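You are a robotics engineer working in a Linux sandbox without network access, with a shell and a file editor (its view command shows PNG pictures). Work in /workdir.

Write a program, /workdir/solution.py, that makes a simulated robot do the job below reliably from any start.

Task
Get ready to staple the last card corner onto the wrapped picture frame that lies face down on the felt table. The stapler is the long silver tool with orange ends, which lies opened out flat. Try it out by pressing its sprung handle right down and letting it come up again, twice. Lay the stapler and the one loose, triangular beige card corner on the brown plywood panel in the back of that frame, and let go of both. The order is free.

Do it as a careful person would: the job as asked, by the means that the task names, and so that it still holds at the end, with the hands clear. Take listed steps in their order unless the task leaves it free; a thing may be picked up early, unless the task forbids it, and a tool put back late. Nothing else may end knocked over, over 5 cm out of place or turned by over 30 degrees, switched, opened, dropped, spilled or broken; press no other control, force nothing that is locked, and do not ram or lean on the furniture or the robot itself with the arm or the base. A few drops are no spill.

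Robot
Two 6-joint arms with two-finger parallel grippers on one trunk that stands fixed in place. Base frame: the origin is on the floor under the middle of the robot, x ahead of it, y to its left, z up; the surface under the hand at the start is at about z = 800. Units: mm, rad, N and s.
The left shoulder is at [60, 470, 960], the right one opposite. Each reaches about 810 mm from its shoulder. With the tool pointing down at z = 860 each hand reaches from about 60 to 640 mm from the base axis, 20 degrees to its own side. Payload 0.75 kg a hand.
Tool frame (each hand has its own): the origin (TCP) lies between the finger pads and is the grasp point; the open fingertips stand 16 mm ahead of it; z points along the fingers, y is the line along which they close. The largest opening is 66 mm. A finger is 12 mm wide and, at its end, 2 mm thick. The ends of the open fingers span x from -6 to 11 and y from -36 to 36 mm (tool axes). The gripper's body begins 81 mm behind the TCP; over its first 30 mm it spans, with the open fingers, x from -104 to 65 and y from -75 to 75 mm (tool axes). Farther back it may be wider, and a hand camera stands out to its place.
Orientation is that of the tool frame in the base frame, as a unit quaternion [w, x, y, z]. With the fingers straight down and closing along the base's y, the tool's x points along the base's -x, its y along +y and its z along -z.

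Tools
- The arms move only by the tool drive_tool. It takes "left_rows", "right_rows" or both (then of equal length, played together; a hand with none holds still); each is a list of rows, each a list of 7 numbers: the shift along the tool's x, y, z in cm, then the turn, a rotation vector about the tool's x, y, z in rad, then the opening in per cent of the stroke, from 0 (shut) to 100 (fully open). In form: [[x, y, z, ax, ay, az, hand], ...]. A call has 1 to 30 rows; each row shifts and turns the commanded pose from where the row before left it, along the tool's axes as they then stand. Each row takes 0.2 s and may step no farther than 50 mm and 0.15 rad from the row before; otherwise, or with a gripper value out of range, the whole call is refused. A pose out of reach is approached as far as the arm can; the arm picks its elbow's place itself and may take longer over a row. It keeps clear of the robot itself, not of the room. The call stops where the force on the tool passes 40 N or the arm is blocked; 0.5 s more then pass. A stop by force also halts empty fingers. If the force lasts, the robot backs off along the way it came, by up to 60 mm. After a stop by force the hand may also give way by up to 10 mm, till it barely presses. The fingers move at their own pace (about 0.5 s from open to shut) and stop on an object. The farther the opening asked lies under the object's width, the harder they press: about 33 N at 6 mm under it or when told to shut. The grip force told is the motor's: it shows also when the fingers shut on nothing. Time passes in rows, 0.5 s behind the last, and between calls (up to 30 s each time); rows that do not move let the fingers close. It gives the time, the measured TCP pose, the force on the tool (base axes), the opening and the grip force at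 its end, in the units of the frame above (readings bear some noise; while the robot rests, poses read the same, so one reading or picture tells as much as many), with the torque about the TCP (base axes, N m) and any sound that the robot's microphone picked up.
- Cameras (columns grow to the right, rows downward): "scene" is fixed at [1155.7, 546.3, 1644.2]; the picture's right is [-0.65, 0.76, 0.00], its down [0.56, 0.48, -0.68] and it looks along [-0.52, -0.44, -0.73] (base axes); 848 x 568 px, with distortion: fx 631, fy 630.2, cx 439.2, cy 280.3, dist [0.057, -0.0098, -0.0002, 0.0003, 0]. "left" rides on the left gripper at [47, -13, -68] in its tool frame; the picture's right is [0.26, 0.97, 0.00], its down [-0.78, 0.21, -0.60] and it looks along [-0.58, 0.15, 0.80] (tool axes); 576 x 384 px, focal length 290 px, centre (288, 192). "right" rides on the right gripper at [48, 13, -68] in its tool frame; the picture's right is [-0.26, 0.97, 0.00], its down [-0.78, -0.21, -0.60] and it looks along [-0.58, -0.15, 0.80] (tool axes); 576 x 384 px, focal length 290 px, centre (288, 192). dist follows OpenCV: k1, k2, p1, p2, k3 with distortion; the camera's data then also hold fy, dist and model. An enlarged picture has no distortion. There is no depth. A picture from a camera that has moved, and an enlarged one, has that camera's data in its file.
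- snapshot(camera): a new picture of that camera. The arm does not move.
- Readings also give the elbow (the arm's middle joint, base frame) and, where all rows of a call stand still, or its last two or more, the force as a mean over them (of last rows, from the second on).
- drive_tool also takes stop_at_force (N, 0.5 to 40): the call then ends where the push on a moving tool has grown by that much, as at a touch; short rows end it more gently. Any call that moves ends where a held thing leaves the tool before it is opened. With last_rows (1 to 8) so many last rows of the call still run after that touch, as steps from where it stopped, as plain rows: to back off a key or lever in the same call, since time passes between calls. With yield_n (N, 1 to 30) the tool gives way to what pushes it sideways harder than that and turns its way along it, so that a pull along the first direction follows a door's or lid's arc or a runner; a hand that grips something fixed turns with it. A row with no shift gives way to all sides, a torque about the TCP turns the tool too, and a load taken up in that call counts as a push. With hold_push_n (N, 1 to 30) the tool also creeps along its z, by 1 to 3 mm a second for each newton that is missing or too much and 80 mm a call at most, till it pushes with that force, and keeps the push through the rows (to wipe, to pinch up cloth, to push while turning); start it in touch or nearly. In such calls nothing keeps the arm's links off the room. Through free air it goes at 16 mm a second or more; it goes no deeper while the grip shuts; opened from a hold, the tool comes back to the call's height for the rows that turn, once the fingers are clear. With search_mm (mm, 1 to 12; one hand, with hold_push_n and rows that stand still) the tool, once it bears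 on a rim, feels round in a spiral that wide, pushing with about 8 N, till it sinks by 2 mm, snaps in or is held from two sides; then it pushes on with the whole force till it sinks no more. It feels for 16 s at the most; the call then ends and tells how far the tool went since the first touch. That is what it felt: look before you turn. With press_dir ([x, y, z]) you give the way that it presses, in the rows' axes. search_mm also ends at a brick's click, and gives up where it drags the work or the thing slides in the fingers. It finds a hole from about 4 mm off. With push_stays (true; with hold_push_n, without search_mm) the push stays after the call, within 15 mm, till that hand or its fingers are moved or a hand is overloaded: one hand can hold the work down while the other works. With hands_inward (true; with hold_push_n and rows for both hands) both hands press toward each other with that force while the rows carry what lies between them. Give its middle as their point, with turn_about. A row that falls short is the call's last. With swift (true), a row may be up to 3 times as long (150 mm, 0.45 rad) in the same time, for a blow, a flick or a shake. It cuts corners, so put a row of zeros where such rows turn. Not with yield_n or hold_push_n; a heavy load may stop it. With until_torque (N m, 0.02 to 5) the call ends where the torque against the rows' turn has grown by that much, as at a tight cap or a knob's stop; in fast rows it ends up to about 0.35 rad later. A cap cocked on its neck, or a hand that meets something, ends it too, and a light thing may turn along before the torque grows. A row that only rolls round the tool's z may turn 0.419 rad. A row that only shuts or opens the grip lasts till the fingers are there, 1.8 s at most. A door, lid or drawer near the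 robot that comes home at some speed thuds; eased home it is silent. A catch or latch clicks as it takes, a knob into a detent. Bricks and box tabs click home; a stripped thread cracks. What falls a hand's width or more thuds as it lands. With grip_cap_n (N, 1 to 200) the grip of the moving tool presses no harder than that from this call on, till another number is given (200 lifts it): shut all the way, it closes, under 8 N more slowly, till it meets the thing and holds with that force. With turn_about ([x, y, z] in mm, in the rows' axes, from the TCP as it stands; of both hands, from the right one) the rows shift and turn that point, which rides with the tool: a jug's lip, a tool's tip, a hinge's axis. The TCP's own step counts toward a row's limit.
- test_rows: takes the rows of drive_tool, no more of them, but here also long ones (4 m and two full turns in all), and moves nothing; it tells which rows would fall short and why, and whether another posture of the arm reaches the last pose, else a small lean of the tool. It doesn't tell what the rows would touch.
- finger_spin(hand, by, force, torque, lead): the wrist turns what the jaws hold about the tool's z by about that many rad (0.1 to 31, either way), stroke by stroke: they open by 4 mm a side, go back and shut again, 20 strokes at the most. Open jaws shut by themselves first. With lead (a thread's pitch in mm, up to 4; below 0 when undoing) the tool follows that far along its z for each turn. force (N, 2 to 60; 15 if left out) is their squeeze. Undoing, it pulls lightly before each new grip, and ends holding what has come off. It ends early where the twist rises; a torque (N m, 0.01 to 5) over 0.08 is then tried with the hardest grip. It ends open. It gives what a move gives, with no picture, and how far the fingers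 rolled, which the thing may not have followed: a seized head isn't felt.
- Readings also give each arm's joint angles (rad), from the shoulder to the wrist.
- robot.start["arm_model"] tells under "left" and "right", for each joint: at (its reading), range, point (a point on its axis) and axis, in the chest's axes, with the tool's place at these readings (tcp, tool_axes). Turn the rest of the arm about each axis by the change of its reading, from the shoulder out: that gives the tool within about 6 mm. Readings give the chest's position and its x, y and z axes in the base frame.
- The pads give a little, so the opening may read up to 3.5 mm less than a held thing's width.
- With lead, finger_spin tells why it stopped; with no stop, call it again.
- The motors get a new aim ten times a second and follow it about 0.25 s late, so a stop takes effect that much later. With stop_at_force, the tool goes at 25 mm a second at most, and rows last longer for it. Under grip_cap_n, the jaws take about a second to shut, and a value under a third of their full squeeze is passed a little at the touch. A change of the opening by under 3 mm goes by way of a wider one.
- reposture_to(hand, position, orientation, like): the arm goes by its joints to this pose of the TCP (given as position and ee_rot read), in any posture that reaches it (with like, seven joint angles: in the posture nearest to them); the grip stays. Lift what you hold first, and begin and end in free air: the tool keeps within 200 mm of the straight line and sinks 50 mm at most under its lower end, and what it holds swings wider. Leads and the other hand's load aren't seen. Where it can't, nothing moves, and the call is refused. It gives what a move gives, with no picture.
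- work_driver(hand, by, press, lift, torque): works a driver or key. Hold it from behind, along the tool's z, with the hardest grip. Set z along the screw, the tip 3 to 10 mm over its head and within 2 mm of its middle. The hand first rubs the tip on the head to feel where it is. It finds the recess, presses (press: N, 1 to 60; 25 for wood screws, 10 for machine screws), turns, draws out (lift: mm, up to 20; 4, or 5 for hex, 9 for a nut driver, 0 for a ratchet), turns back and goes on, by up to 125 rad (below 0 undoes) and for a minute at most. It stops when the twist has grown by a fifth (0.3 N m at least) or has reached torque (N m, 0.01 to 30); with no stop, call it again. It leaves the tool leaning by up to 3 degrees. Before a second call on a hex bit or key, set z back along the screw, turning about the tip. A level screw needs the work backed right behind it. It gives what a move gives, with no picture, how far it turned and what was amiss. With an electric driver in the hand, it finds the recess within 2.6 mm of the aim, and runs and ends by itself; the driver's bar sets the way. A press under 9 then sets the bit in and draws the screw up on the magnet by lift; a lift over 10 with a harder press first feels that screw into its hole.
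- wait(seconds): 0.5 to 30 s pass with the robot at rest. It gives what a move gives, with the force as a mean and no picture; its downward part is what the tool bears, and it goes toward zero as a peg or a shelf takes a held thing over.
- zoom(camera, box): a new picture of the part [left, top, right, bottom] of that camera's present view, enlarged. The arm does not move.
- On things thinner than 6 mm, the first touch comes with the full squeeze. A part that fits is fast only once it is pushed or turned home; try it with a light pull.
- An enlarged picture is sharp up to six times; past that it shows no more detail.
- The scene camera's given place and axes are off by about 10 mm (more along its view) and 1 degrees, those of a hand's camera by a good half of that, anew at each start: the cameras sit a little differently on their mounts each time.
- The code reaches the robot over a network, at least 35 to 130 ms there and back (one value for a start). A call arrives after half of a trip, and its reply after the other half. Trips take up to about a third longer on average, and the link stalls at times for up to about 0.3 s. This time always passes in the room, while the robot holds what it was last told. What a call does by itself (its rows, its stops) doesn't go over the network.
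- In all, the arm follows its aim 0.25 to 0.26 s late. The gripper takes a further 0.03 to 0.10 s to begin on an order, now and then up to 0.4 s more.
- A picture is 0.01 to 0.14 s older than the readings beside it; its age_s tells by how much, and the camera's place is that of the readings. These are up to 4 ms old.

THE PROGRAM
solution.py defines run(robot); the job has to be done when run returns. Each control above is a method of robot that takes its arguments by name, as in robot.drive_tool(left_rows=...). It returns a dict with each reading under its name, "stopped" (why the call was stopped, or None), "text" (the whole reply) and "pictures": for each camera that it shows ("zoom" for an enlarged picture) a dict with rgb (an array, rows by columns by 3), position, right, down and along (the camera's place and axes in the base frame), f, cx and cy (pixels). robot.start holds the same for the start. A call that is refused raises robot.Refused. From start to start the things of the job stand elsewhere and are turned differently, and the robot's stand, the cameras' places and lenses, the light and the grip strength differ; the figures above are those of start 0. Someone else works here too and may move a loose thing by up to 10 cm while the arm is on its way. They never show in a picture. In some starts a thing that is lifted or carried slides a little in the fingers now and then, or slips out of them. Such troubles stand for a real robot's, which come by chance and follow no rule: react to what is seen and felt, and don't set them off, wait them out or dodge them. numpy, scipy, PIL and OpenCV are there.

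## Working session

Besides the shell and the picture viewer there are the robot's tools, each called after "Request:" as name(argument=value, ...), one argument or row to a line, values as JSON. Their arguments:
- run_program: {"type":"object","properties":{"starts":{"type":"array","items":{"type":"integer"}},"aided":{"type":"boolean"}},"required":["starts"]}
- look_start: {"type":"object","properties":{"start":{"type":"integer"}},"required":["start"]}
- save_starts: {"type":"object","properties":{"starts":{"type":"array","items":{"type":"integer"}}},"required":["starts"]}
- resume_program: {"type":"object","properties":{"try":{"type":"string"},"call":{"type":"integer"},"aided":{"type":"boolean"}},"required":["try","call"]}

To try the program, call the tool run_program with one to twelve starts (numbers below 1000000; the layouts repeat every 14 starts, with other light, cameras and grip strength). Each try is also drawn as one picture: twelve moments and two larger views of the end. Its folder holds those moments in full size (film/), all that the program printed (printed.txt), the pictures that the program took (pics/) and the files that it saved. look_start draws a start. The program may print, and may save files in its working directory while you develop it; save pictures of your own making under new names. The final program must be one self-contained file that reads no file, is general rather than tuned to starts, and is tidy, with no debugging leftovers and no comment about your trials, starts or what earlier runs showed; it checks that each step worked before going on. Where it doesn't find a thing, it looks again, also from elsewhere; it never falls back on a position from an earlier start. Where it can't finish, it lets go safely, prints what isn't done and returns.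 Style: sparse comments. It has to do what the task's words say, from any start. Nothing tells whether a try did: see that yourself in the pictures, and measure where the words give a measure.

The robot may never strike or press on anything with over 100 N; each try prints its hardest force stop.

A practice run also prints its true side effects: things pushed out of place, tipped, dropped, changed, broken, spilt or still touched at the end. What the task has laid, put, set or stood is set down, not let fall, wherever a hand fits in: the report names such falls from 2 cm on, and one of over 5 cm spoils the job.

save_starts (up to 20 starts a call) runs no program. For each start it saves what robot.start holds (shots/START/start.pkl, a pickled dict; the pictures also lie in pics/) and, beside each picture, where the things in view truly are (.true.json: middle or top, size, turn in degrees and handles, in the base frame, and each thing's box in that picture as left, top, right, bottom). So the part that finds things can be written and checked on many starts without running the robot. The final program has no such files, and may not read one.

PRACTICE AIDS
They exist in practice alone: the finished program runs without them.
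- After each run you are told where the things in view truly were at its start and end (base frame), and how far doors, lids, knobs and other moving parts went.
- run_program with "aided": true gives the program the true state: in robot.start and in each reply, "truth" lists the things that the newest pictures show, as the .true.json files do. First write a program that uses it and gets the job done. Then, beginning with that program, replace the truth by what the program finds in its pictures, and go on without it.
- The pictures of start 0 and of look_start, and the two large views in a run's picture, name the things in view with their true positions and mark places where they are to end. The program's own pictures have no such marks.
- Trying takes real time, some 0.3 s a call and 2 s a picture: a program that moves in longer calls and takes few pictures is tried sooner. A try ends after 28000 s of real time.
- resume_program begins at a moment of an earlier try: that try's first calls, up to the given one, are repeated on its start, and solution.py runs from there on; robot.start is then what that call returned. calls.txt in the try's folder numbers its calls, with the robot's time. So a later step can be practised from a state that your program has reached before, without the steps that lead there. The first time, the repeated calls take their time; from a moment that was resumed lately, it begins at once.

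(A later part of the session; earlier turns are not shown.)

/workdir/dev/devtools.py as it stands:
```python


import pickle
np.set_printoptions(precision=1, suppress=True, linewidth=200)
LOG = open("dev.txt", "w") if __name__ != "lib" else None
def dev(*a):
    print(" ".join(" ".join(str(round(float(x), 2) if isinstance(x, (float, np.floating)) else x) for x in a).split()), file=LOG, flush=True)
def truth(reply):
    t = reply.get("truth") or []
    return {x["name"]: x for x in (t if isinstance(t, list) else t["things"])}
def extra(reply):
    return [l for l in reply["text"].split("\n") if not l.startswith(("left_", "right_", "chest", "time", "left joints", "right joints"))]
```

```bash
cd /workdir; ls; ls dev runs; cat dev/build.sh; cat dev/p0_head.py dev/p1_shapes.py
```

```text
__pycache__
dev
pics
runs
shots
solution.py
start0
tmp
dev:
build.sh
devtools.py
exp.py
fitdims.py
fitfinger.py
kin.py
lib.py
mont.py
p0_head.py
p1_shapes.py
p2_vision.py
p3_find.py
p4_arm.py
sysid.py
t1.py
t2.py
t3.py
t4.py

runs:
002_start0
003_start0
004_start1
004_start2
004_start3
004_start4
004_start5
004_start6
004_start7
004_start9
005_start3
#!/bin/bash
# usage: build.sh dev|final|exp
cd /workdir
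case $1 in
 exp) cat dev/p[0-4]_*.py dev/devtools.py dev/exp.py > solution.py;;
 dev) cat dev/p[0-9]_*.py dev/devtools.py $2 > solution.py;;
 final) cat dev/p[0-9]_*.py | grep -v '#DEV' > solution.py;;
esac
python3 -m py_compile solution.py
"""Try the stapler twice, then lay it and the loose card corner on the frame's plywood panel."""
import itertools

import cv2
import numpy as np
from scipy.ndimage import map_coordinates
from scipy.spatial.transform import Rotation

TABLE_Z = 800.0
UP = np.array([0.0, 0.0, 1.0])
DEG = np.pi / 180


class Trouble(Exception):
    """A step did not work out; the job is taken up again from a fresh look."""


# ---------------------------------------------------------------- geometry

def turn(vector):
    return Rotation.from_rotvec(vector).as_matrix()


def turn_vector(matrix):
    return Rotation.from_matrix(matrix).as_rotvec()


def rot_y(angle):
    c, s = np.cos(angle), np.sin(angle)
    return np.array([[c, 0, s], [0, 1, 0], [-s, 0, c]])


def rot_z(angle):
    c, s = np.cos(angle), np.sin(angle)
    return np.array([[c, -s, 0], [s, c, 0], [0, 0, 1]])


def wrap(angle):
    return (angle + np.pi) % (2 * np.pi) - np.pi


def bearing(vector):
    return np.arctan2(vector[1], vector[0])


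def ahead(heading):
    return np.array([np.cos(heading), np.sin(heading), 0.0])


def tool_axes(heading, lean):
    """Fingers down, their tips swung toward the heading by lean; they close across it."""
    return rot_z(heading) @ rot_y(np.pi - lean)


def heading_of(axes):
    return wrap(bearing(axes[:, 1]) - np.pi / 2)


class Pose:
    def __init__(self, origin, axes):
        self.origin, self.axes = np.array(origin, float), np.array(axes, float)

    def __matmul__(self, other):
        return Pose(self.apply(other.origin), self.axes @ other.axes)

    def apply(self, points):
        return np.asarray(points, float) @ self.axes.T + self.origin

    def local(self, points):
        return (np.asarray(points, float) - self.origin) @ self.axes

    def inverse(self):
        return Pose(-self.origin @ self.axes, self.axes.T)

    def shifted(self, shift):
        return Pose(self.origin + shift, self.axes)

    def turned(self, matrix, about):
        return Pose(about + matrix @ (self.origin - about), matrix @ self.axes)

    def at_height(self, z):
        return Pose([*self.origin[:2], z], self.axes)

    @property
    def yaw(self):
        return bearing(self.axes[:, 0])


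class View:
    """A picture with its camera."""

    def __init__(self, picture):
        self.rgb = np.asarray(picture["rgb"], np.float32)
        axes = np.column_stack([picture["right"], picture["down"], picture["along"]])
        self.pose = Pose(picture["position"], Rotation.from_matrix(axes).as_matrix())
        self.focal = np.array([picture["f"], picture.get("fy", picture["f"])], float)
        self.centre = np.array([picture["cx"], picture["cy"]], float) - 0.5
        self.k1, self.k2 = picture["dist"][:2] if picture.get("dist") is not None else (0, 0)
        self.size = np.array(self.rgb.shape[1::-1])
        self.log = np.log(cv2.GaussianBlur(self.rgb, (0, 0), 0.8) + 8)
        self.hidden = np.zeros(self.rgb.shape[:2], np.uint8)

    def project(self, points):
        local = self.pose.local(points)
        flat = np.clip(local[..., :2] / np.maximum(local[..., 2:], 1.0), -8, 8)
        r2 = np.minimum((flat ** 2).sum(-1, keepdims=True), 1.5)
        return flat * (1 + self.k1 * r2 + self.k2 * r2 ** 2) * self.focal + self.centre

    def on_level(self, pixels, z):
        bent = flat = (np.asarray(pixels, float) - self.centre) / self.focal
        for _ in range(4):
            r2 = (flat ** 2).sum(-1, keepdims=True)
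            flat = bent / (1 + self.k1 * r2 + self.k2 * r2 ** 2)
        rays = np.concatenate([flat, np.ones_like(flat[..., :1])], -1) @ self.pose.axes.T
        return self.pose.origin + rays * (z - self.pose.origin[2]) / np.minimum(rays[..., 2:], -1e-3)

    def shows(self, pixels, margin=0):
        return ((pixels >= margin) & (pixels <= self.size - 1 - margin)).all(-1)

    def scale_at(self, point):
        """Pixels to a millimetre."""
        return self.focal[0] / max(self.pose.local(point)[2], 20.0)


def sample(image, pixels):
    return map_coordinates(image, [pixels[..., 1], pixels[..., 0]], order=1, mode="nearest")


# ---------------------------------------------------------------- shapes (convex parts, mm)

def box(centre, size, radius=0.0, slope=0.0):
    octant = np.array([v for v in itertools.product(range(4), repeat=3) if sum(v) == 3], float)
    octant = octant / np.linalg.norm(octant, axis=1, keepdims=True) if radius else np.zeros((1, 3))
    corner = np.array(size) / 2 - radius + octant * radius
    points = np.vstack([corner * signs for signs in itertools.product((-1, 1), repeat=3)])
    return points @ rot_y(-slope).T + centre


# Stapler: origin on the table under the hinge, x toward the handle's orange cap.
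CAP = box([73, 0, 24.5], [24, 21.5, 7.4], 2.9, 8 * DEG)
TOE = box([-90, 0, 2.2], [9, 21.4, 4.5], 1.4)
CAP_TOP = np.array([72.0, 0.0, 28.3])

# Card corner: origin on the table under the open side's middle, x along that side, y to the apex.
CARD = np.array([[x, y, z] for z in (0, 27.1)
                 for x, y in ((0, 41), (38, 3), (35, 0), (-35, 0), (-38, 3))], float)

# Panel: origin in its middle, x along its long side.
PANEL_HALF = np.array([170.0, 120.0])
PANEL = box([0, 0, 0], [*(2 * PANEL_HALF), 0])
PANEL_Z = TABLE_Z + 21
FRAME_HALF = np.array([250.0, 200.0])
FRAME_Z = TABLE_Z + 27

FINGERTIP = np.array([3.5, 0.0, 16.0])


def finger_parts(opening, length):
    """The fingers' last stretch, in the tool frame."""
    tip = np.array([[-1.4, 0, 16], [8.4, 0, 16], [8.4, 1.9, 16]])
    slope = np.array([[-0.365, 0.1, -1], [0.203, 0.1, -1], [0.203, 0.425, -1]])
    finger = np.vstack([tip, tip + slope * length]) + [0, opening / 2, 0]
    return [finger, finger * [1, -1, 1]]
```

```bash
cd /workdir; cat dev/p2_vision.py dev/p3_find.py
```

```text
# ---------------------------------------------------------------- colours

def ramp(value, low, high):
    return np.clip((value - low) / (high - low), 0, 1).astype(np.float32)


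class Colours:
    """Maps from 0 to 1 of how much each pixel looks like a material, with the felt taken as grey."""

    def __init__(self, view):
        tint, light = view.log[..., :2] - view.log[..., 1:], view.log.mean(-1)
        cast, level = np.zeros(2), np.log(70)
        for radius in (0.22, 0.14, 0.1):
            felt = (np.abs(tint - cast).max(-1) < radius) & (light > np.log(35)) & (light < np.log(170))
            if felt.mean() > 0.02:
                cast, level = np.median(tint[felt], 0), np.median(light[felt])
        red, yellow = np.moveaxis(tint - cast, -1, 0)
        light = light - level
        self.red, self.yellow, self.light = red, yellow, light
        self.warm = np.maximum(ramp(red + yellow, 0.14, 0.28) * ramp(light, -1.1, -0.8),
                               ramp(red + yellow, 0.06, 0.14) * ramp(light, 0.4, 0.6))
        self.orange = ramp(red, 0.15, 0.3) * ramp(yellow - 0.3 * red, -0.1, 0.05) * ramp(light, -0.7, -0.4)
        self.beige = self.warm * ramp(yellow - red, -0.06, 0.02) * ramp(red, 0.34, 0.24)
        self.tape = ramp(yellow - red, 0.12, 0.3) * ramp(yellow, 0.4, 0.55)
        self.plywood = ramp(red, 0.1, 0.2) * (1 - self.tape)
        self.dark = ramp(view.rgb[..., 0] - view.rgb[..., 2] / 2, 85, 50)


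# ---------------------------------------------------------------- matching shapes to pictures

def silhouette(corners, shape):
    mask = np.zeros(shape, np.uint8)
    for pixels in corners:
        hull = cv2.convexHull(np.round(pixels * 8).astype(np.int32))
        cv2.fillConvexPoly(mask, hull, 1, shift=3)
    return mask


def grown(mask, pixels):
    return cv2.dilate(mask, cv2.getStructuringElement(cv2.MORPH_ELLIPSE, (2 * pixels + 1,) * 2))


def match(view, inside, outside, parts, poses, radius, detail=28, ring=3):
    """Slide each pose's silhouette by up to radius pixels: (value, pose, pixel shift) of the best.

    It should cover high values of inside and be ringed by high values of outside."""
    drawn = [[view.project(pose.apply(part)) for part in parts] for pose in poses]
    spans = np.array([[np.vstack(d).min(0), np.vstack(d).max(0)] for d in drawn])
    step = max(1.0, np.median((spans[:, 1] - spans[:, 0]).max(1)) / detail)
    slack = int(np.ceil(radius / step))
    origin = spans[:, 0].min(0) - (slack + ring + 2) * step
    columns, rows = ((spans[:, 1].max(0) - origin) / step).astype(int) + slack + ring + 4
    grid = origin + step * np.stack(np.meshgrid(np.arange(columns), np.arange(rows)), -1)
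    seen = view.shows(grid) & (sample(view.hidden, grid) == 0)
    maps = [np.where(seen, sample(image, grid), 0.5).astype(np.float32) for image in (inside, outside)]
    best = (-1.0, poses[0], np.zeros(2))
    for pose, corners, span in zip(poses, drawn, spans):
        low, high = ((span - origin) / step).astype(int) + [[-ring - 1], [ring + 2]]
        body = silhouette([(c - origin) / step - low for c in corners], tuple(high - low)[::-1])
        window = np.s_[low[1] - slack:high[1] + slack, low[0] - slack:high[0] + slack]
        value = sum(cv2.matchTemplate(image[window], (mask / max(mask.sum(), 1)).astype(np.float32), cv2.TM_CCORR)
                    for image, mask in zip(maps, (body, grown(body, ring) - body))) - 1
        _, top, _, at = cv2.minMaxLoc(value)
        if top > best[0]:
            best = (top, pose, (np.array(at) - slack) * step)
    return best


def slid(view, pose, parts, shift):
    """The pose moved on its level so that its picture shifts by these pixels."""
    middle = pose.apply(np.vstack(parts).mean(0))
    return pose.shifted(view.on_level(view.project(middle) + shift, middle[2]) - middle)


def outline(view, parts, pose, count=120):
    """Model points along the silhouette, with their outward directions in the picture."""
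    points, normals = [], []
    for part in parts:
        pixels = view.project(pose.apply(part))
        hull = cv2.convexHull(pixels.astype(np.float32), returnPoints=False).ravel()
        after = np.roll(hull, -1)
        sides = pixels[after] - pixels[hull]
        lengths = np.linalg.norm(sides, axis=1) + 1e-9
        ends = np.cumsum(lengths)
        along = (np.arange(count // len(parts)) + 0.5) / (count // len(parts)) * ends[-1]
        side = np.searchsorted(ends, along)
        rest = ((ends[side] - along) / lengths[side])[:, None]
        points.append(part[hull[side]] * rest + part[after[side]] * (1 - rest))
        normals.append(sides[side, ::-1] * [1, -1] / lengths[side, None])
    return np.vstack(points), np.vstack(normals)


def edge_offsets(view, score, pixels, normals, reach):
    """How far along each normal the material ends, and how clear that edge is."""
    half = int(np.clip(reach / 2, 5, 8))
    steps = np.arange(-2 * reach - half, 2 * reach + half + 1) / 2
    line = pixels[:, None] + steps[:, None] * normals[:, None]
    sums = np.cumsum([sample(image, line) for image in (score, *np.moveaxis(view.log, -1, 0))], -1) / half
    inner, outer = sums[..., half:-half] - sums[..., :-2 * half], sums[..., 2 * half:] - sums[..., half:-half]
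    jump = ramp(np.linalg.norm(inner[1:] - outer[1:], axis=0), 0.05, 0.45)
    fall = 0.6 * (inner[0] - outer[0]) + 0.4 * inner[0] * jump
    places = steps[half:-half] + 0.25
    best = (fall * (1 - 0.3 * (places / reach) ** 2)).argmax(1)
    offsets = places[best]

    # The exact place is where the colour is half way from the inner to the outer one.
    fine = offsets[:, None] + np.linspace(-2.5, 2.5, 11)
    line = pixels[:, None] + fine[..., None] * normals[:, None]
    colour = np.stack([sample(view.rgb[..., c], line) for c in range(3)], -1)
    outer = colour[:, -2:].mean(1, keepdims=True)
    span = colour[:, :2].mean(1, keepdims=True) - outer
    contrast = (span ** 2).sum(-1)
    share = np.clip(((colour - outer) * span).sum(-1) / (contrast + 1e-6), 0, 1)
    offsets = offsets + np.where(contrast[:, 0] > 400, (share.mean(1) - 0.5) * 5.5, 0)
    return offsets, fall[np.arange(len(best)), best]


def fit(view, score, parts, pose, spread, reaches, keep=None):
    """Fit the silhouette to the edges: (pose, share of its seen outline that fits, share seen).

    spread tells how far the pose may be off: mm along, then degrees about x, y and z."""
    spread = np.array(spread, float) * [1, 1, 1, DEG, DEG, DEG]
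    middle = pose.apply(np.vstack(parts).mean(0))

    def moved(change):
        return pose.turned(turn(change[3:] * spread[3:]), middle).shifted(change[:3] * spread[:3])

    change = np.zeros(6)
    for reach in reaches:
        points, normals = outline(view, parts, moved(change))
        pixels = view.project(moved(change).apply(points))
        seen = view.shows(pixels, 3) & (sample(view.hidden, pixels) == 0)
        if keep:
            seen &= keep(points)
        offsets, fall = edge_offsets(view, score, pixels, normals, reach)
        slopes = np.column_stack([((view.project(moved(change + d).apply(points)) - pixels) * normals).sum(1)
                                  for d in np.eye(6) * 1e-3]) * 1e3
        tolerance, step = max(0.8, reach / 3), np.zeros(6)
        for widen in (3, 2, 1, 1):
            misfit = (offsets - slopes @ step) / (tolerance * widen)
            weights = seen * ramp(fall, 0.1, 0.4) / (1 + misfit ** 2) ** 2 / (1 + tolerance) ** 2
            step = np.linalg.solve(slopes.T * weights @ slopes + np.eye(6), slopes.T @ (weights * offsets) - change)
        change = change + step
    close = np.abs(offsets - slopes @ step) < max(1.5, 0.8 * view.scale_at(middle))
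    return moved(change), (seen & close & (fall > 0.18)).sum() / max(seen.sum(), 1), seen.mean()


def lying(x, y, z, yaw):
    return Pose([x, y, z], rot_z(yaw))


def guess_panel(view, colours):
    """The panel as a brown rectangle ringed by yellow tape: (value, pose)."""
    cell, centre = 6.0, np.array([750.0, 100.0, PANEL_Z])
    ticks = np.arange(-750, 751, cell)
    grid = np.stack(np.meshgrid(ticks, ticks, [0.0]), -1)[:, :, 0]
    body = np.pad(np.ones(np.round(2 * PANEL_HALF[::-1] / cell).astype(int), np.float32), 5)
    best = (-1.0, None)
    for yaw in np.arange(-90, 90, 3) * DEG:
        plane = Pose(centre, rot_z(yaw))
        pixels = view.project(plane.apply(grid))
        value = sum(cv2.filter2D(np.where(view.shows(pixels), sample(image, pixels), 0.4), -1, mask / mask.sum())
                    for image, mask in ((colours.plywood, body), (colours.tape, 1 - body))) - 1
        _, top, _, (column, row) = cv2.minMaxLoc(value)
        if top > best[0]:
            best = (top, Pose(plane.apply(grid[row, column]), plane.axes))
    return best


def guess_stapler(view, colours):
    """Pairs of orange spots of the right sizes and distance, likeliest first."""
    _, _, stats, centres = cv2.connectedComponentsWithStats((colours.orange > 0.5).astype(np.uint8))
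    caps = view.on_level(centres, TABLE_Z + CAP[:, 2].mean())
    toes = view.on_level(centres, TABLE_Z + TOE[:, 2].mean())
    areas = stats[:, 4] / np.array([view.scale_at(p) for p in caps]) ** 2
    spots = [i for i in range(1, len(areas)) if 60 < areas[i] < 1500 and np.hypot(*caps[i, :2]) < 1000]
    guesses = []
    for cap, toe in itertools.permutations(spots, 2):
        line = (caps[cap] - toes[toe])[:2]
        stretch = np.linalg.norm(line) / (CAP[:, 0].mean() - TOE[:, 0].mean())
        if 0.85 < stretch < 1.15 and areas[cap] > areas[toe]:
            between = np.linspace(centres[cap], centres[toe], 30)[6:-4]
            misfit = (abs(np.log(stretch)) * 8 + abs(np.log(areas[cap] / 680)) + abs(np.log(areas[toe] / 300))
                      + 3 * sample(colours.warm, between).mean())
            hinge = (caps[cap] + toes[toe]) / 2 - ahead(bearing(line)) * (CAP[:, 0].mean() + TOE[:, 0].mean()) / 2
            guesses.append((misfit, lying(*hinge[:2], TABLE_Z, bearing(line))))
    return [pose for misfit, pose in sorted(guesses, key=lambda g: g[0]) if misfit < 3]


def guess_card(view, colours):
    guesses = []
    for x, y in itertools.product(range(200, 801, 100), range(-400, 701, 100)):
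        middle = np.array([x, y, TABLE_Z + 13])
        pixel, radius = view.project(middle), 75 * view.scale_at(middle)
        if not view.shows(pixel, -radius):
            continue
        poses = [lying(x, y, TABLE_Z, yaw) @ lying(0, -15, 0, 0) for yaw in np.arange(0, 360, 15) * DEG]
        value, pose, shift = match(view, colours.beige, 1 - colours.warm, [CARD], poses, radius)
        guesses.append((value, slid(view, pose, [CARD], shift)))
    apart = []
    for value, pose in sorted(guesses, key=lambda g: -g[0]):
        if value > 0.45 and all(np.linalg.norm(pose.origin - other.origin) > 35 for _, other in apart):
            apart.append((value, pose))
    return apart
```

```bash
cd /workdir; cat dev/p4_arm.py dev/exp.py dev/devtools.py dev/lib.py dev/mont.py
```

```text
# ---------------------------------------------------------------- arms

class Arm:
    """One arm. Its poses are true tool poses, as far as the hand camera has told them."""

    STROKE = 66.0
    MAIN_STIFFNESS = np.array([60.0, 230.0, 200.0])   # N m / rad: pan, shoulder, elbow
    WRIST_STIFFNESS = np.array([10.4, 37.0])          # forearm roll, wrist bend

    def __init__(self, robot, name):
        self.robot, self.name = robot, name
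        model = robot.start["arm_model"][name]
        joints = np.array([*np.array(model["point"])[[1, 3, 5]], model["tcp"]])
        self.shoulder = joints[0] + robot.start["chest position"]
        self.upper, self.fore, self.hand = np.linalg.norm(np.diff(joints, axis=0), axis=1)
        self.reach = self.upper + self.fore - 7
        self.twist = np.eye(3)
        # How far the aim has to lead each main joint when it turns back or forth.
        self.lead = np.array([[-4.0, -16.0, -8.0], [4.0, 16.0, 8.0]]) / 1000
        self.read(robot.start)
        self.aim, self.opening = self.reading, self.STROKE
        self.mount = self.reading.inverse() @ View(robot.start["pictures"][name]).pose
        self.calibrated = False

    def read(self, reply):
        w, x, y, z = reply[f"{self.name}_ee_rot"]
        self.reading = Pose(reply[f"{self.name}_position"], Rotation.from_quat([x, y, z, w]).as_matrix())
        self.force = np.array(reply[f"{self.name}_ft_force"])
        self.width = reply[f"{self.name}_grip_width"]
        self.reply = reply  #DEV

    @property
    def pose(self):
        return Pose(self.reading.origin, self.reading.axes @ self.twist)

    def as_read(self, pose):
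        return Pose(pose.origin, pose.axes @ self.twist.T)

    def wrist(self, pose):
        return pose.apply([0, 0, -self.hand]) - self.shoulder

    def forearm(self, angles):
        pan, lift, bend = angles
        axes = rot_z(pan) @ rot_y(lift + bend)
        return Pose(self.shoulder + rot_z(pan) @ rot_y(lift) @ UP * self.upper + axes @ UP * self.fore, axes)

    def split(self, pose):
        """The three main joint angles, and the tool's axes as seen from the forearm."""
        wrist = self.wrist(pose)
        bend = np.arccos(np.clip((wrist @ wrist - self.upper ** 2 - self.fore ** 2)
                                 / (2 * self.upper * self.fore), -1, 0.98))
        lift = (np.arctan2(np.hypot(*wrist[:2]), wrist[2])
                - np.arctan2(self.fore * np.sin(bend), self.upper + self.fore * np.cos(bend)))
        angles = np.array([bearing(wrist), lift, bend])
        return angles, self.forearm(angles).axes.T @ pose.axes

    def join(self, angles, hand_axes):
        return self.forearm(angles) @ Pose(hand_axes @ UP * self.hand, hand_axes)

    def wrist_angles(self, pose):
        axes = self.split(self.as_read(pose))[1]
        return np.array([bearing(axes[:, 2]), np.arccos(axes[2, 2]), np.arctan2(axes[2, 1], -axes[2, 0])])

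    def jacobian(self, angles, hand_axes):
        here = self.join(angles, hand_axes).origin
        return np.column_stack([self.join(angles + d, hand_axes).origin - here for d in np.eye(3) * 1e-4]) * 1e4

    def within_reach(self, pose):
        wrist = self.wrist(self.as_read(pose))
        excess = np.hypot(*wrist[:2]) - np.sqrt(self.reach ** 2 - min(wrist[2] ** 2, 500 ** 2))
        return pose.shifted(-max(excess, 0) * ahead(bearing(wrist)))

    def can_take(self, pose, spare=0):
        roll, bend, spin = self.wrist_angles(pose)
        return (np.linalg.norm(self.wrist(self.as_read(pose))) <= self.reach - spare + 0.1
                and abs(roll) < 2.3 and 0.1 < bend < 2.1 and abs(spin) < 2.9)

    def outward(self, point):
        return bearing(point - self.shoulder)

    def drive(self, aims, **options):
        rows, last = [], self.aim
        for aim in aims:
            shift, rotation = last.local(aim.origin), turn_vector(last.axes.T @ aim.axes)
            count = int(max(np.linalg.norm(shift) / 48, np.linalg.norm(rotation) / 0.145)) + 1
            for i in range(count):
                row = [*(turn(-rotation * i / count) @ shift / count / 10), *(rotation / count)]
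                rows.append([*map(float, row), float(100 * self.opening / self.STROKE)])
            last = aim
        self.aim = last
        for first in range(0, len(rows), 30):
            reply = self.robot.drive_tool(**{f"{self.name}_rows": rows[first:first + 30]}, **options)
            self.read(reply)
            if reply["stopped"]:
                self.aim = self.reading
                raise Trouble(f"the {self.name} arm was stopped: {reply['stopped']}")

    def follow(self, states):
        """Drive through joint states, leading each joint by its friction, and ease off at the end."""
        first = before = self.split(self.reading)[0]
        slack, friction = self.lead.mean(0), (self.lead[1] - self.lead[0]) / 2
        aims = []
        for angles, hand_axes in states:
            sense = np.clip((angles - before) / 0.0015, -1, 1)
            pushed, before = angles + slack + friction * sense, angles
            aims.append(self.join(pushed, hand_axes))
        self.drive(aims + aims[-1:] * 3 + [self.join(angles + slack, hand_axes)])
        reached = self.split(self.reading)[0]
        for joint in np.flatnonzero((np.abs(sense) == 1) & ((reached - first) * sense > 0.003)):
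            side = int(sense[joint] > 0)
            self.lead[side, joint] += 0.5 * np.clip((pushed - reached)[joint] - self.lead[side, joint], -0.005, 0.005)
        dev("follow", sense, 1000 * (pushed - reached), self.reading.origin - self.join(angles, hand_axes).origin)  #DEV

    def path(self, start, goal, pace=30):
        def swing(pose):
            return self.outward(pose.origin) + wrap(heading_of(pose.axes) - self.outward(pose.origin))

        spin = swing(goal) - swing(start)
        rest = turn_vector((rot_z(spin) @ start.axes).T @ goal.axes)
        shift = goal.origin - start.origin
        count = int(max(np.linalg.norm(shift), 270 * np.hypot(spin, np.linalg.norm(rest))) / pace) + 1
        shares = [*(np.arange(0.5, count) / count), 1.0]
        return [self.within_reach(Pose(start.origin + s * shift, rot_z(s * spin) @ start.axes @ turn(s * rest)))
                for s in shares]

    def move(self, *goals, pace=30):
        poses = [self.pose]
        for goal in goals:
            poses += self.path(poses[-1], goal, pace)
        self.follow([self.split(self.as_read(pose)) for pose in poses[1:]])

    def nudge(self, point, tolerance=1.0, tries=4, pace=8):
        """Bring the TCP to a near point with the main joints alone, so that the wrist stays put."""
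        for _ in range(tries):
            error = point - self.reading.origin
            if np.linalg.norm(error) < tolerance:
                break
            angles, hand_axes = self.split(self.reading)
            jacobian = self.jacobian(angles, hand_axes)
            step = jacobian.T @ np.linalg.solve(jacobian @ jacobian.T + 100 * np.eye(3), error)
            count = int(np.linalg.norm(error) / pace) + 1
            self.follow([(angles + step * (i + 1) / count, self.split(self.aim)[1]) for i in range(count)])
            dev("nudge", error, point - self.reading.origin)  #DEV

    def go(self, goal, pace=30, tolerance=1.0):
        self.move(goal, pace=pace)
        self.nudge(self.within_reach(goal).origin, tolerance)

    def bear_down(self, force, hand_axes):
        """Set the joints' aims so that the fingertips push straight down with this force."""
        angles, now = self.split(self.reading)
        forearm, tip = self.forearm(angles), self.pose.apply(FINGERTIP)
        push = -force * UP
        sideways = forearm.axes[:, 1]
        torques = [0.0] + [np.cross(tip - joint, push) @ sideways / 1000
                           for joint in (self.shoulder, forearm.apply([0, 0, -self.fore]))]
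        moment = forearm.axes.T @ np.cross(tip - forearm.origin, push) / 1000
        hinge = np.cross(UP, now[:, 2]) / np.linalg.norm(now[:2, 2])
        give = turn(UP * moment[2] / self.WRIST_STIFFNESS[0]) @ turn(hinge * (moment @ hinge) / self.WRIST_STIFFNESS[1])
        return torques / self.MAIN_STIFFNESS, give @ hand_axes

    def grip(self, opening, **options):
        self.opening = opening
        self.drive([self.aim] * 2, **options)

    def reposture(self, pose):
        pose = self.as_read(pose)
        x, y, z, w = Rotation.from_matrix(pose.axes).as_quat()
        self.read(self.robot.reposture_to(hand=self.name, position=pose.origin.tolist(),
                                          orientation=[float(v) for v in (w, x, y, z)]))
        self.aim = pose

    def view(self):
        view = View(self.robot.snapshot(camera=self.name)["pictures"][self.name])
        view.pose = self.pose @ self.mount
        if self.calibrated:
            fingers = [view.project(self.pose.apply(part)) for part in finger_parts(self.width, 62)]
            view.hidden = grown(silhouette(fingers, view.hidden.shape), 4)
        return view

    def calibrate(self):
        """Find how the camera sits on the hand from the fingertips against a bright ground."""
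        view = self.view()
        dark, fingers = Colours(view).dark, finger_parts(self.width, 30)
        _, _, shift = match(view, dark, 1 - dark, fingers, [self.pose], 50, detail=120, ring=4)
        tool = self.pose.shifted(view.pose.axes[:, :2] @ shift / view.scale_at(self.pose.origin))
        tool, quality, _ = fit(view, dark, fingers, tool, (6, 6, 6, 0.4, 0.4, 0.4), (30, 20, 12, 6, 3, 3),
                               keep=lambda points: points[:, 2] > -13)
        dev("calib", round(quality, 2), self.pose.local(tool.origin))  #DEV
        if quality > 0.7:
            self.mount, self.calibrated = tool.inverse() @ view.pose, True

    def level(self, seen, yaw=None):
        """Correct the hand's orientation by a thing that lies level; gives that thing's true pose."""
        tool = self.pose
        correction = turn(np.cross(seen.axes[:, 2], UP))
        if yaw is not None:
            correction = rot_z(wrap(yaw - seen.yaw)) @ correction
        self.twist = self.reading.axes.T @ correction @ tool.axes
        seen = seen.turned(correction, tool.origin)
        return lying(*seen.origin, seen.yaw)


def zoom_on(robot, scene, point, span):
    u, v = scene.project(np.array(point, float)); w = span * scene.scale_at(point) / 2
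    return robot.zoom(camera="scene", box=[u - w, v - w / 1.5, u + w, v + w / 1.5])

def run(robot):
    T = truth(robot.start)
    scene = View(robot.start["pictures"]["scene"])
    L, R = Arm(robot, "left"), Arm(robot, "right")
    R.reposture(Pose([330, -470, 1000], tool_axes(0, 0)))
    L.reposture(Pose([420, 300, 1020], tool_axes(0, 0)))
    dev("sync", L.reading.origin - L.aim.origin, L.force)
    P0 = lying(*T["frame back"]["top"], 17 * DEG)
    L.move(Pose(P0.apply([-260, 40, 150]), tool_axes(5 * DEG, 8 * DEG)))
    L.calibrate()
    v = L.view(); c = Colours(v)
    _, P, sh = match(v, c.plywood, c.tape, [PANEL], [P0 @ lying(0, 0, 0, a * DEG) for a in (-6, -3, 0, 3, 6)], 60, 60)
    P, q, se = fit(v, c.plywood, [PANEL], slid(v, P, [PANEL], sh), (15, 15, 10, 2.5, 2.5, 6), (20, 12, 6, 3, 3))
    P = L.level(P, P0.yaw); dev("panel", q, se, P.origin - P0.origin, turn_vector(L.twist) / DEG)
    S = S0 = lying(*T["stapler handle"]["pivot"][:2], 800, T["stapler"]["yaw"] * DEG)
    def state(tag, at, span=260):
        t = truth(zoom_on(robot, scene, at, span))
        dev(tag, L.pose.origin, L.force, L.width, {k[-6:]: (x["centre"], x.get("now", x.get("tilt"))) for k, x in t.items() if "stapler" in k or "corner" in k}, extra(L.reply))
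    def look(S, first=False):
        v = L.view(); c = Colours(v)
        if first: P = guess_stapler(v, c)[0]
        else:
            _, P, sh = match(v, c.orange, 1 - c.orange, [CAP, TOE], [S], 30, 100); P = S.shifted(v.pose.axes[:, :2] @ sh / v.scale_at(S.apply(CAP_TOP)))
        P, q, se = fit(v, c.orange, [CAP, TOE], P, (8, 8, 8, 1.5, 1.5, 4) if first else (4, 4, 4, .7, .7, 1), (12, 6, 3, 3))
        P = L.level(P); dev("stapler", q, se, P.origin - S0.origin, wrap(P.yaw - S0.yaw) / DEG, turn_vector(L.twist) / DEG)
        return P
    out = L.outward(S.origin); h = out + wrap(2 * (S.yaw - out)) / 2
    L.move(Pose(S.origin - 70 * ahead(h) + 130 * UP, tool_axes(h, 0)))
    S = look(S, True)
    cap = S.apply(CAP_TOP)
    for lean in np.arange(0, 45, 2.5) * DEG:
        ax = tool_axes(h, lean) if abs(h - out) < 40 * DEG else turn(-lean * ahead(out + np.pi / 2)) @ tool_axes(h, 0)
        G = Pose(cap - ax @ FINGERTIP, ax)
        if L.can_take(G.shifted(25 * UP), 8): break
    dev("lean", lean / DEG)
    L.opening = 8
    L.go(G.shifted(25 * UP))
    S = look(S); cap = S.apply(CAP_TOP)
    L.nudge(cap - L.pose.axes @ FINGERTIP + 6 * UP)
    state("above", cap, 150)
    base, hand = L.split(L.reading)[0], L.split(L.aim)[1]
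    J = L.jacobian(base, L.split(L.reading)[1]); down = np.linalg.solve(J, -UP)
    lead = np.where(down > 0, L.lead[1], L.lead[0])
    try:
        for d, F in ((3, 0), (6, 0), (8, 2), (10, 5), (12, 8), (14, 12), (16, 16), (16, 20), (16, 24)):
            dq, hx = L.bear_down(F, hand)
            L.drive([L.join(base + down * d + lead + dq, hx)] * 3)
            dev("tip", d, F, S.local(L.pose.apply(FINGERTIP)) - CAP_TOP)
            state("press", cap, 150)
    except Trouble as e: dev(e)
    L.follow([(base, hand), (base - 15 * down, hand)])
    state("up", cap)
    L.move(L.pose.shifted(20 * UP))
    L.opening = 50
    ax = tool_axes(h, 32 * DEG)
    G = Pose(S.apply([15, 0, 2]) - ax @ [8.4, 0, 16], ax)
    L.go(G.shifted(50 * UP)); L.view()
    L.go(G.shifted(12 * UP), 15); L.nudge(G.origin); L.view()
    state("down", S.origin)
    L.grip(0); state("gripped", S.origin); L.view()
    L.go(L.pose.shifted(20 * UP), 10, 3); state("lift", S.origin)
    L.go(L.pose.shifted(20 * UP), 10, 3); robot.wait(seconds=3); state("lift", S.origin); L.view()
    L.go(L.pose.shifted(-40 * UP), 10, 3); L.grip(50); L.move(L.pose.shifted(60 * UP)); state("put", S.origin)


import pickle
np.set_printoptions(precision=1, suppress=True, linewidth=200)
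LOG = open("dev.txt", "w") if __name__ != "lib" else None
def dev(*a):
    print(" ".join(" ".join(str(round(float(x), 2) if isinstance(x, (float, np.floating)) else x) for x in a).split()), file=LOG, flush=True)
def truth(reply):
    t = reply.get("truth") or []
    return {x["name"]: x for x in (t if isinstance(t, list) else t["things"])}
def extra(reply):
    return [l for l in reply["text"].split("\n") if not l.startswith(("left_", "right_", "chest", "time", "left joints", "right joints"))]
import pickle,json,time,sys,glob
sys.path.insert(0,'/workdir/dev')
from mont import mont
from kin import pose as rpose
exec(''.join(open(f).read() for f in sorted(glob.glob('/workdir/dev/p[0-9]_*.py'))))
np.set_printoptions(precision=1,suppress=True,linewidth=200)
def draw(v,parts,P,img=None,crop=True,col=(0,255,0)):
    im=(v.rgb[:,:,::-1] if img is None else np.dstack([img*255]*3)).astype(np.uint8).copy()
    u=v.project(P.apply(outline(v,parts,P)[0]))
    c=(u.min(0)+u.max(0))/2;h=max(np.ptp(u[:,0])/1.5,np.ptp(u[:,1]))*.65+6
    if not crop: c=v.size/2;h=v.size[1]/2
    k=192/h;M=np.array([[k,0,288-k*c[0]],[0,k,192-k*c[1]]]);im=cv2.warpAffine(im,M,(576,384))
    for p in u@M[:,:2].T+M[:,2]: cv2.circle(im,tuple(np.clip(p,-999,9999).round().astype(int).tolist()),2,col,-1)
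    return im
import cv2,sys,numpy as np
def mont(ims,out,cols=3,w=576):
    h=int(w*2/3)
    ims=[cv2.resize(cv2.imread(i) if isinstance(i,str) else i,(w,h),interpolation=cv2.INTER_AREA) for i in ims]
    while len(ims)%cols: ims.append(np.zeros_like(ims[0]))
    cv2.imwrite(out,np.vstack([np.hstack(ims[i:i+cols]) for i in range(0,len(ims),cols)]))
if __name__=='__main__':
    mont(sys.argv[3:],'/workdir/tmp/a.png',int(sys.argv[1]),int(sys.argv[2]))
```

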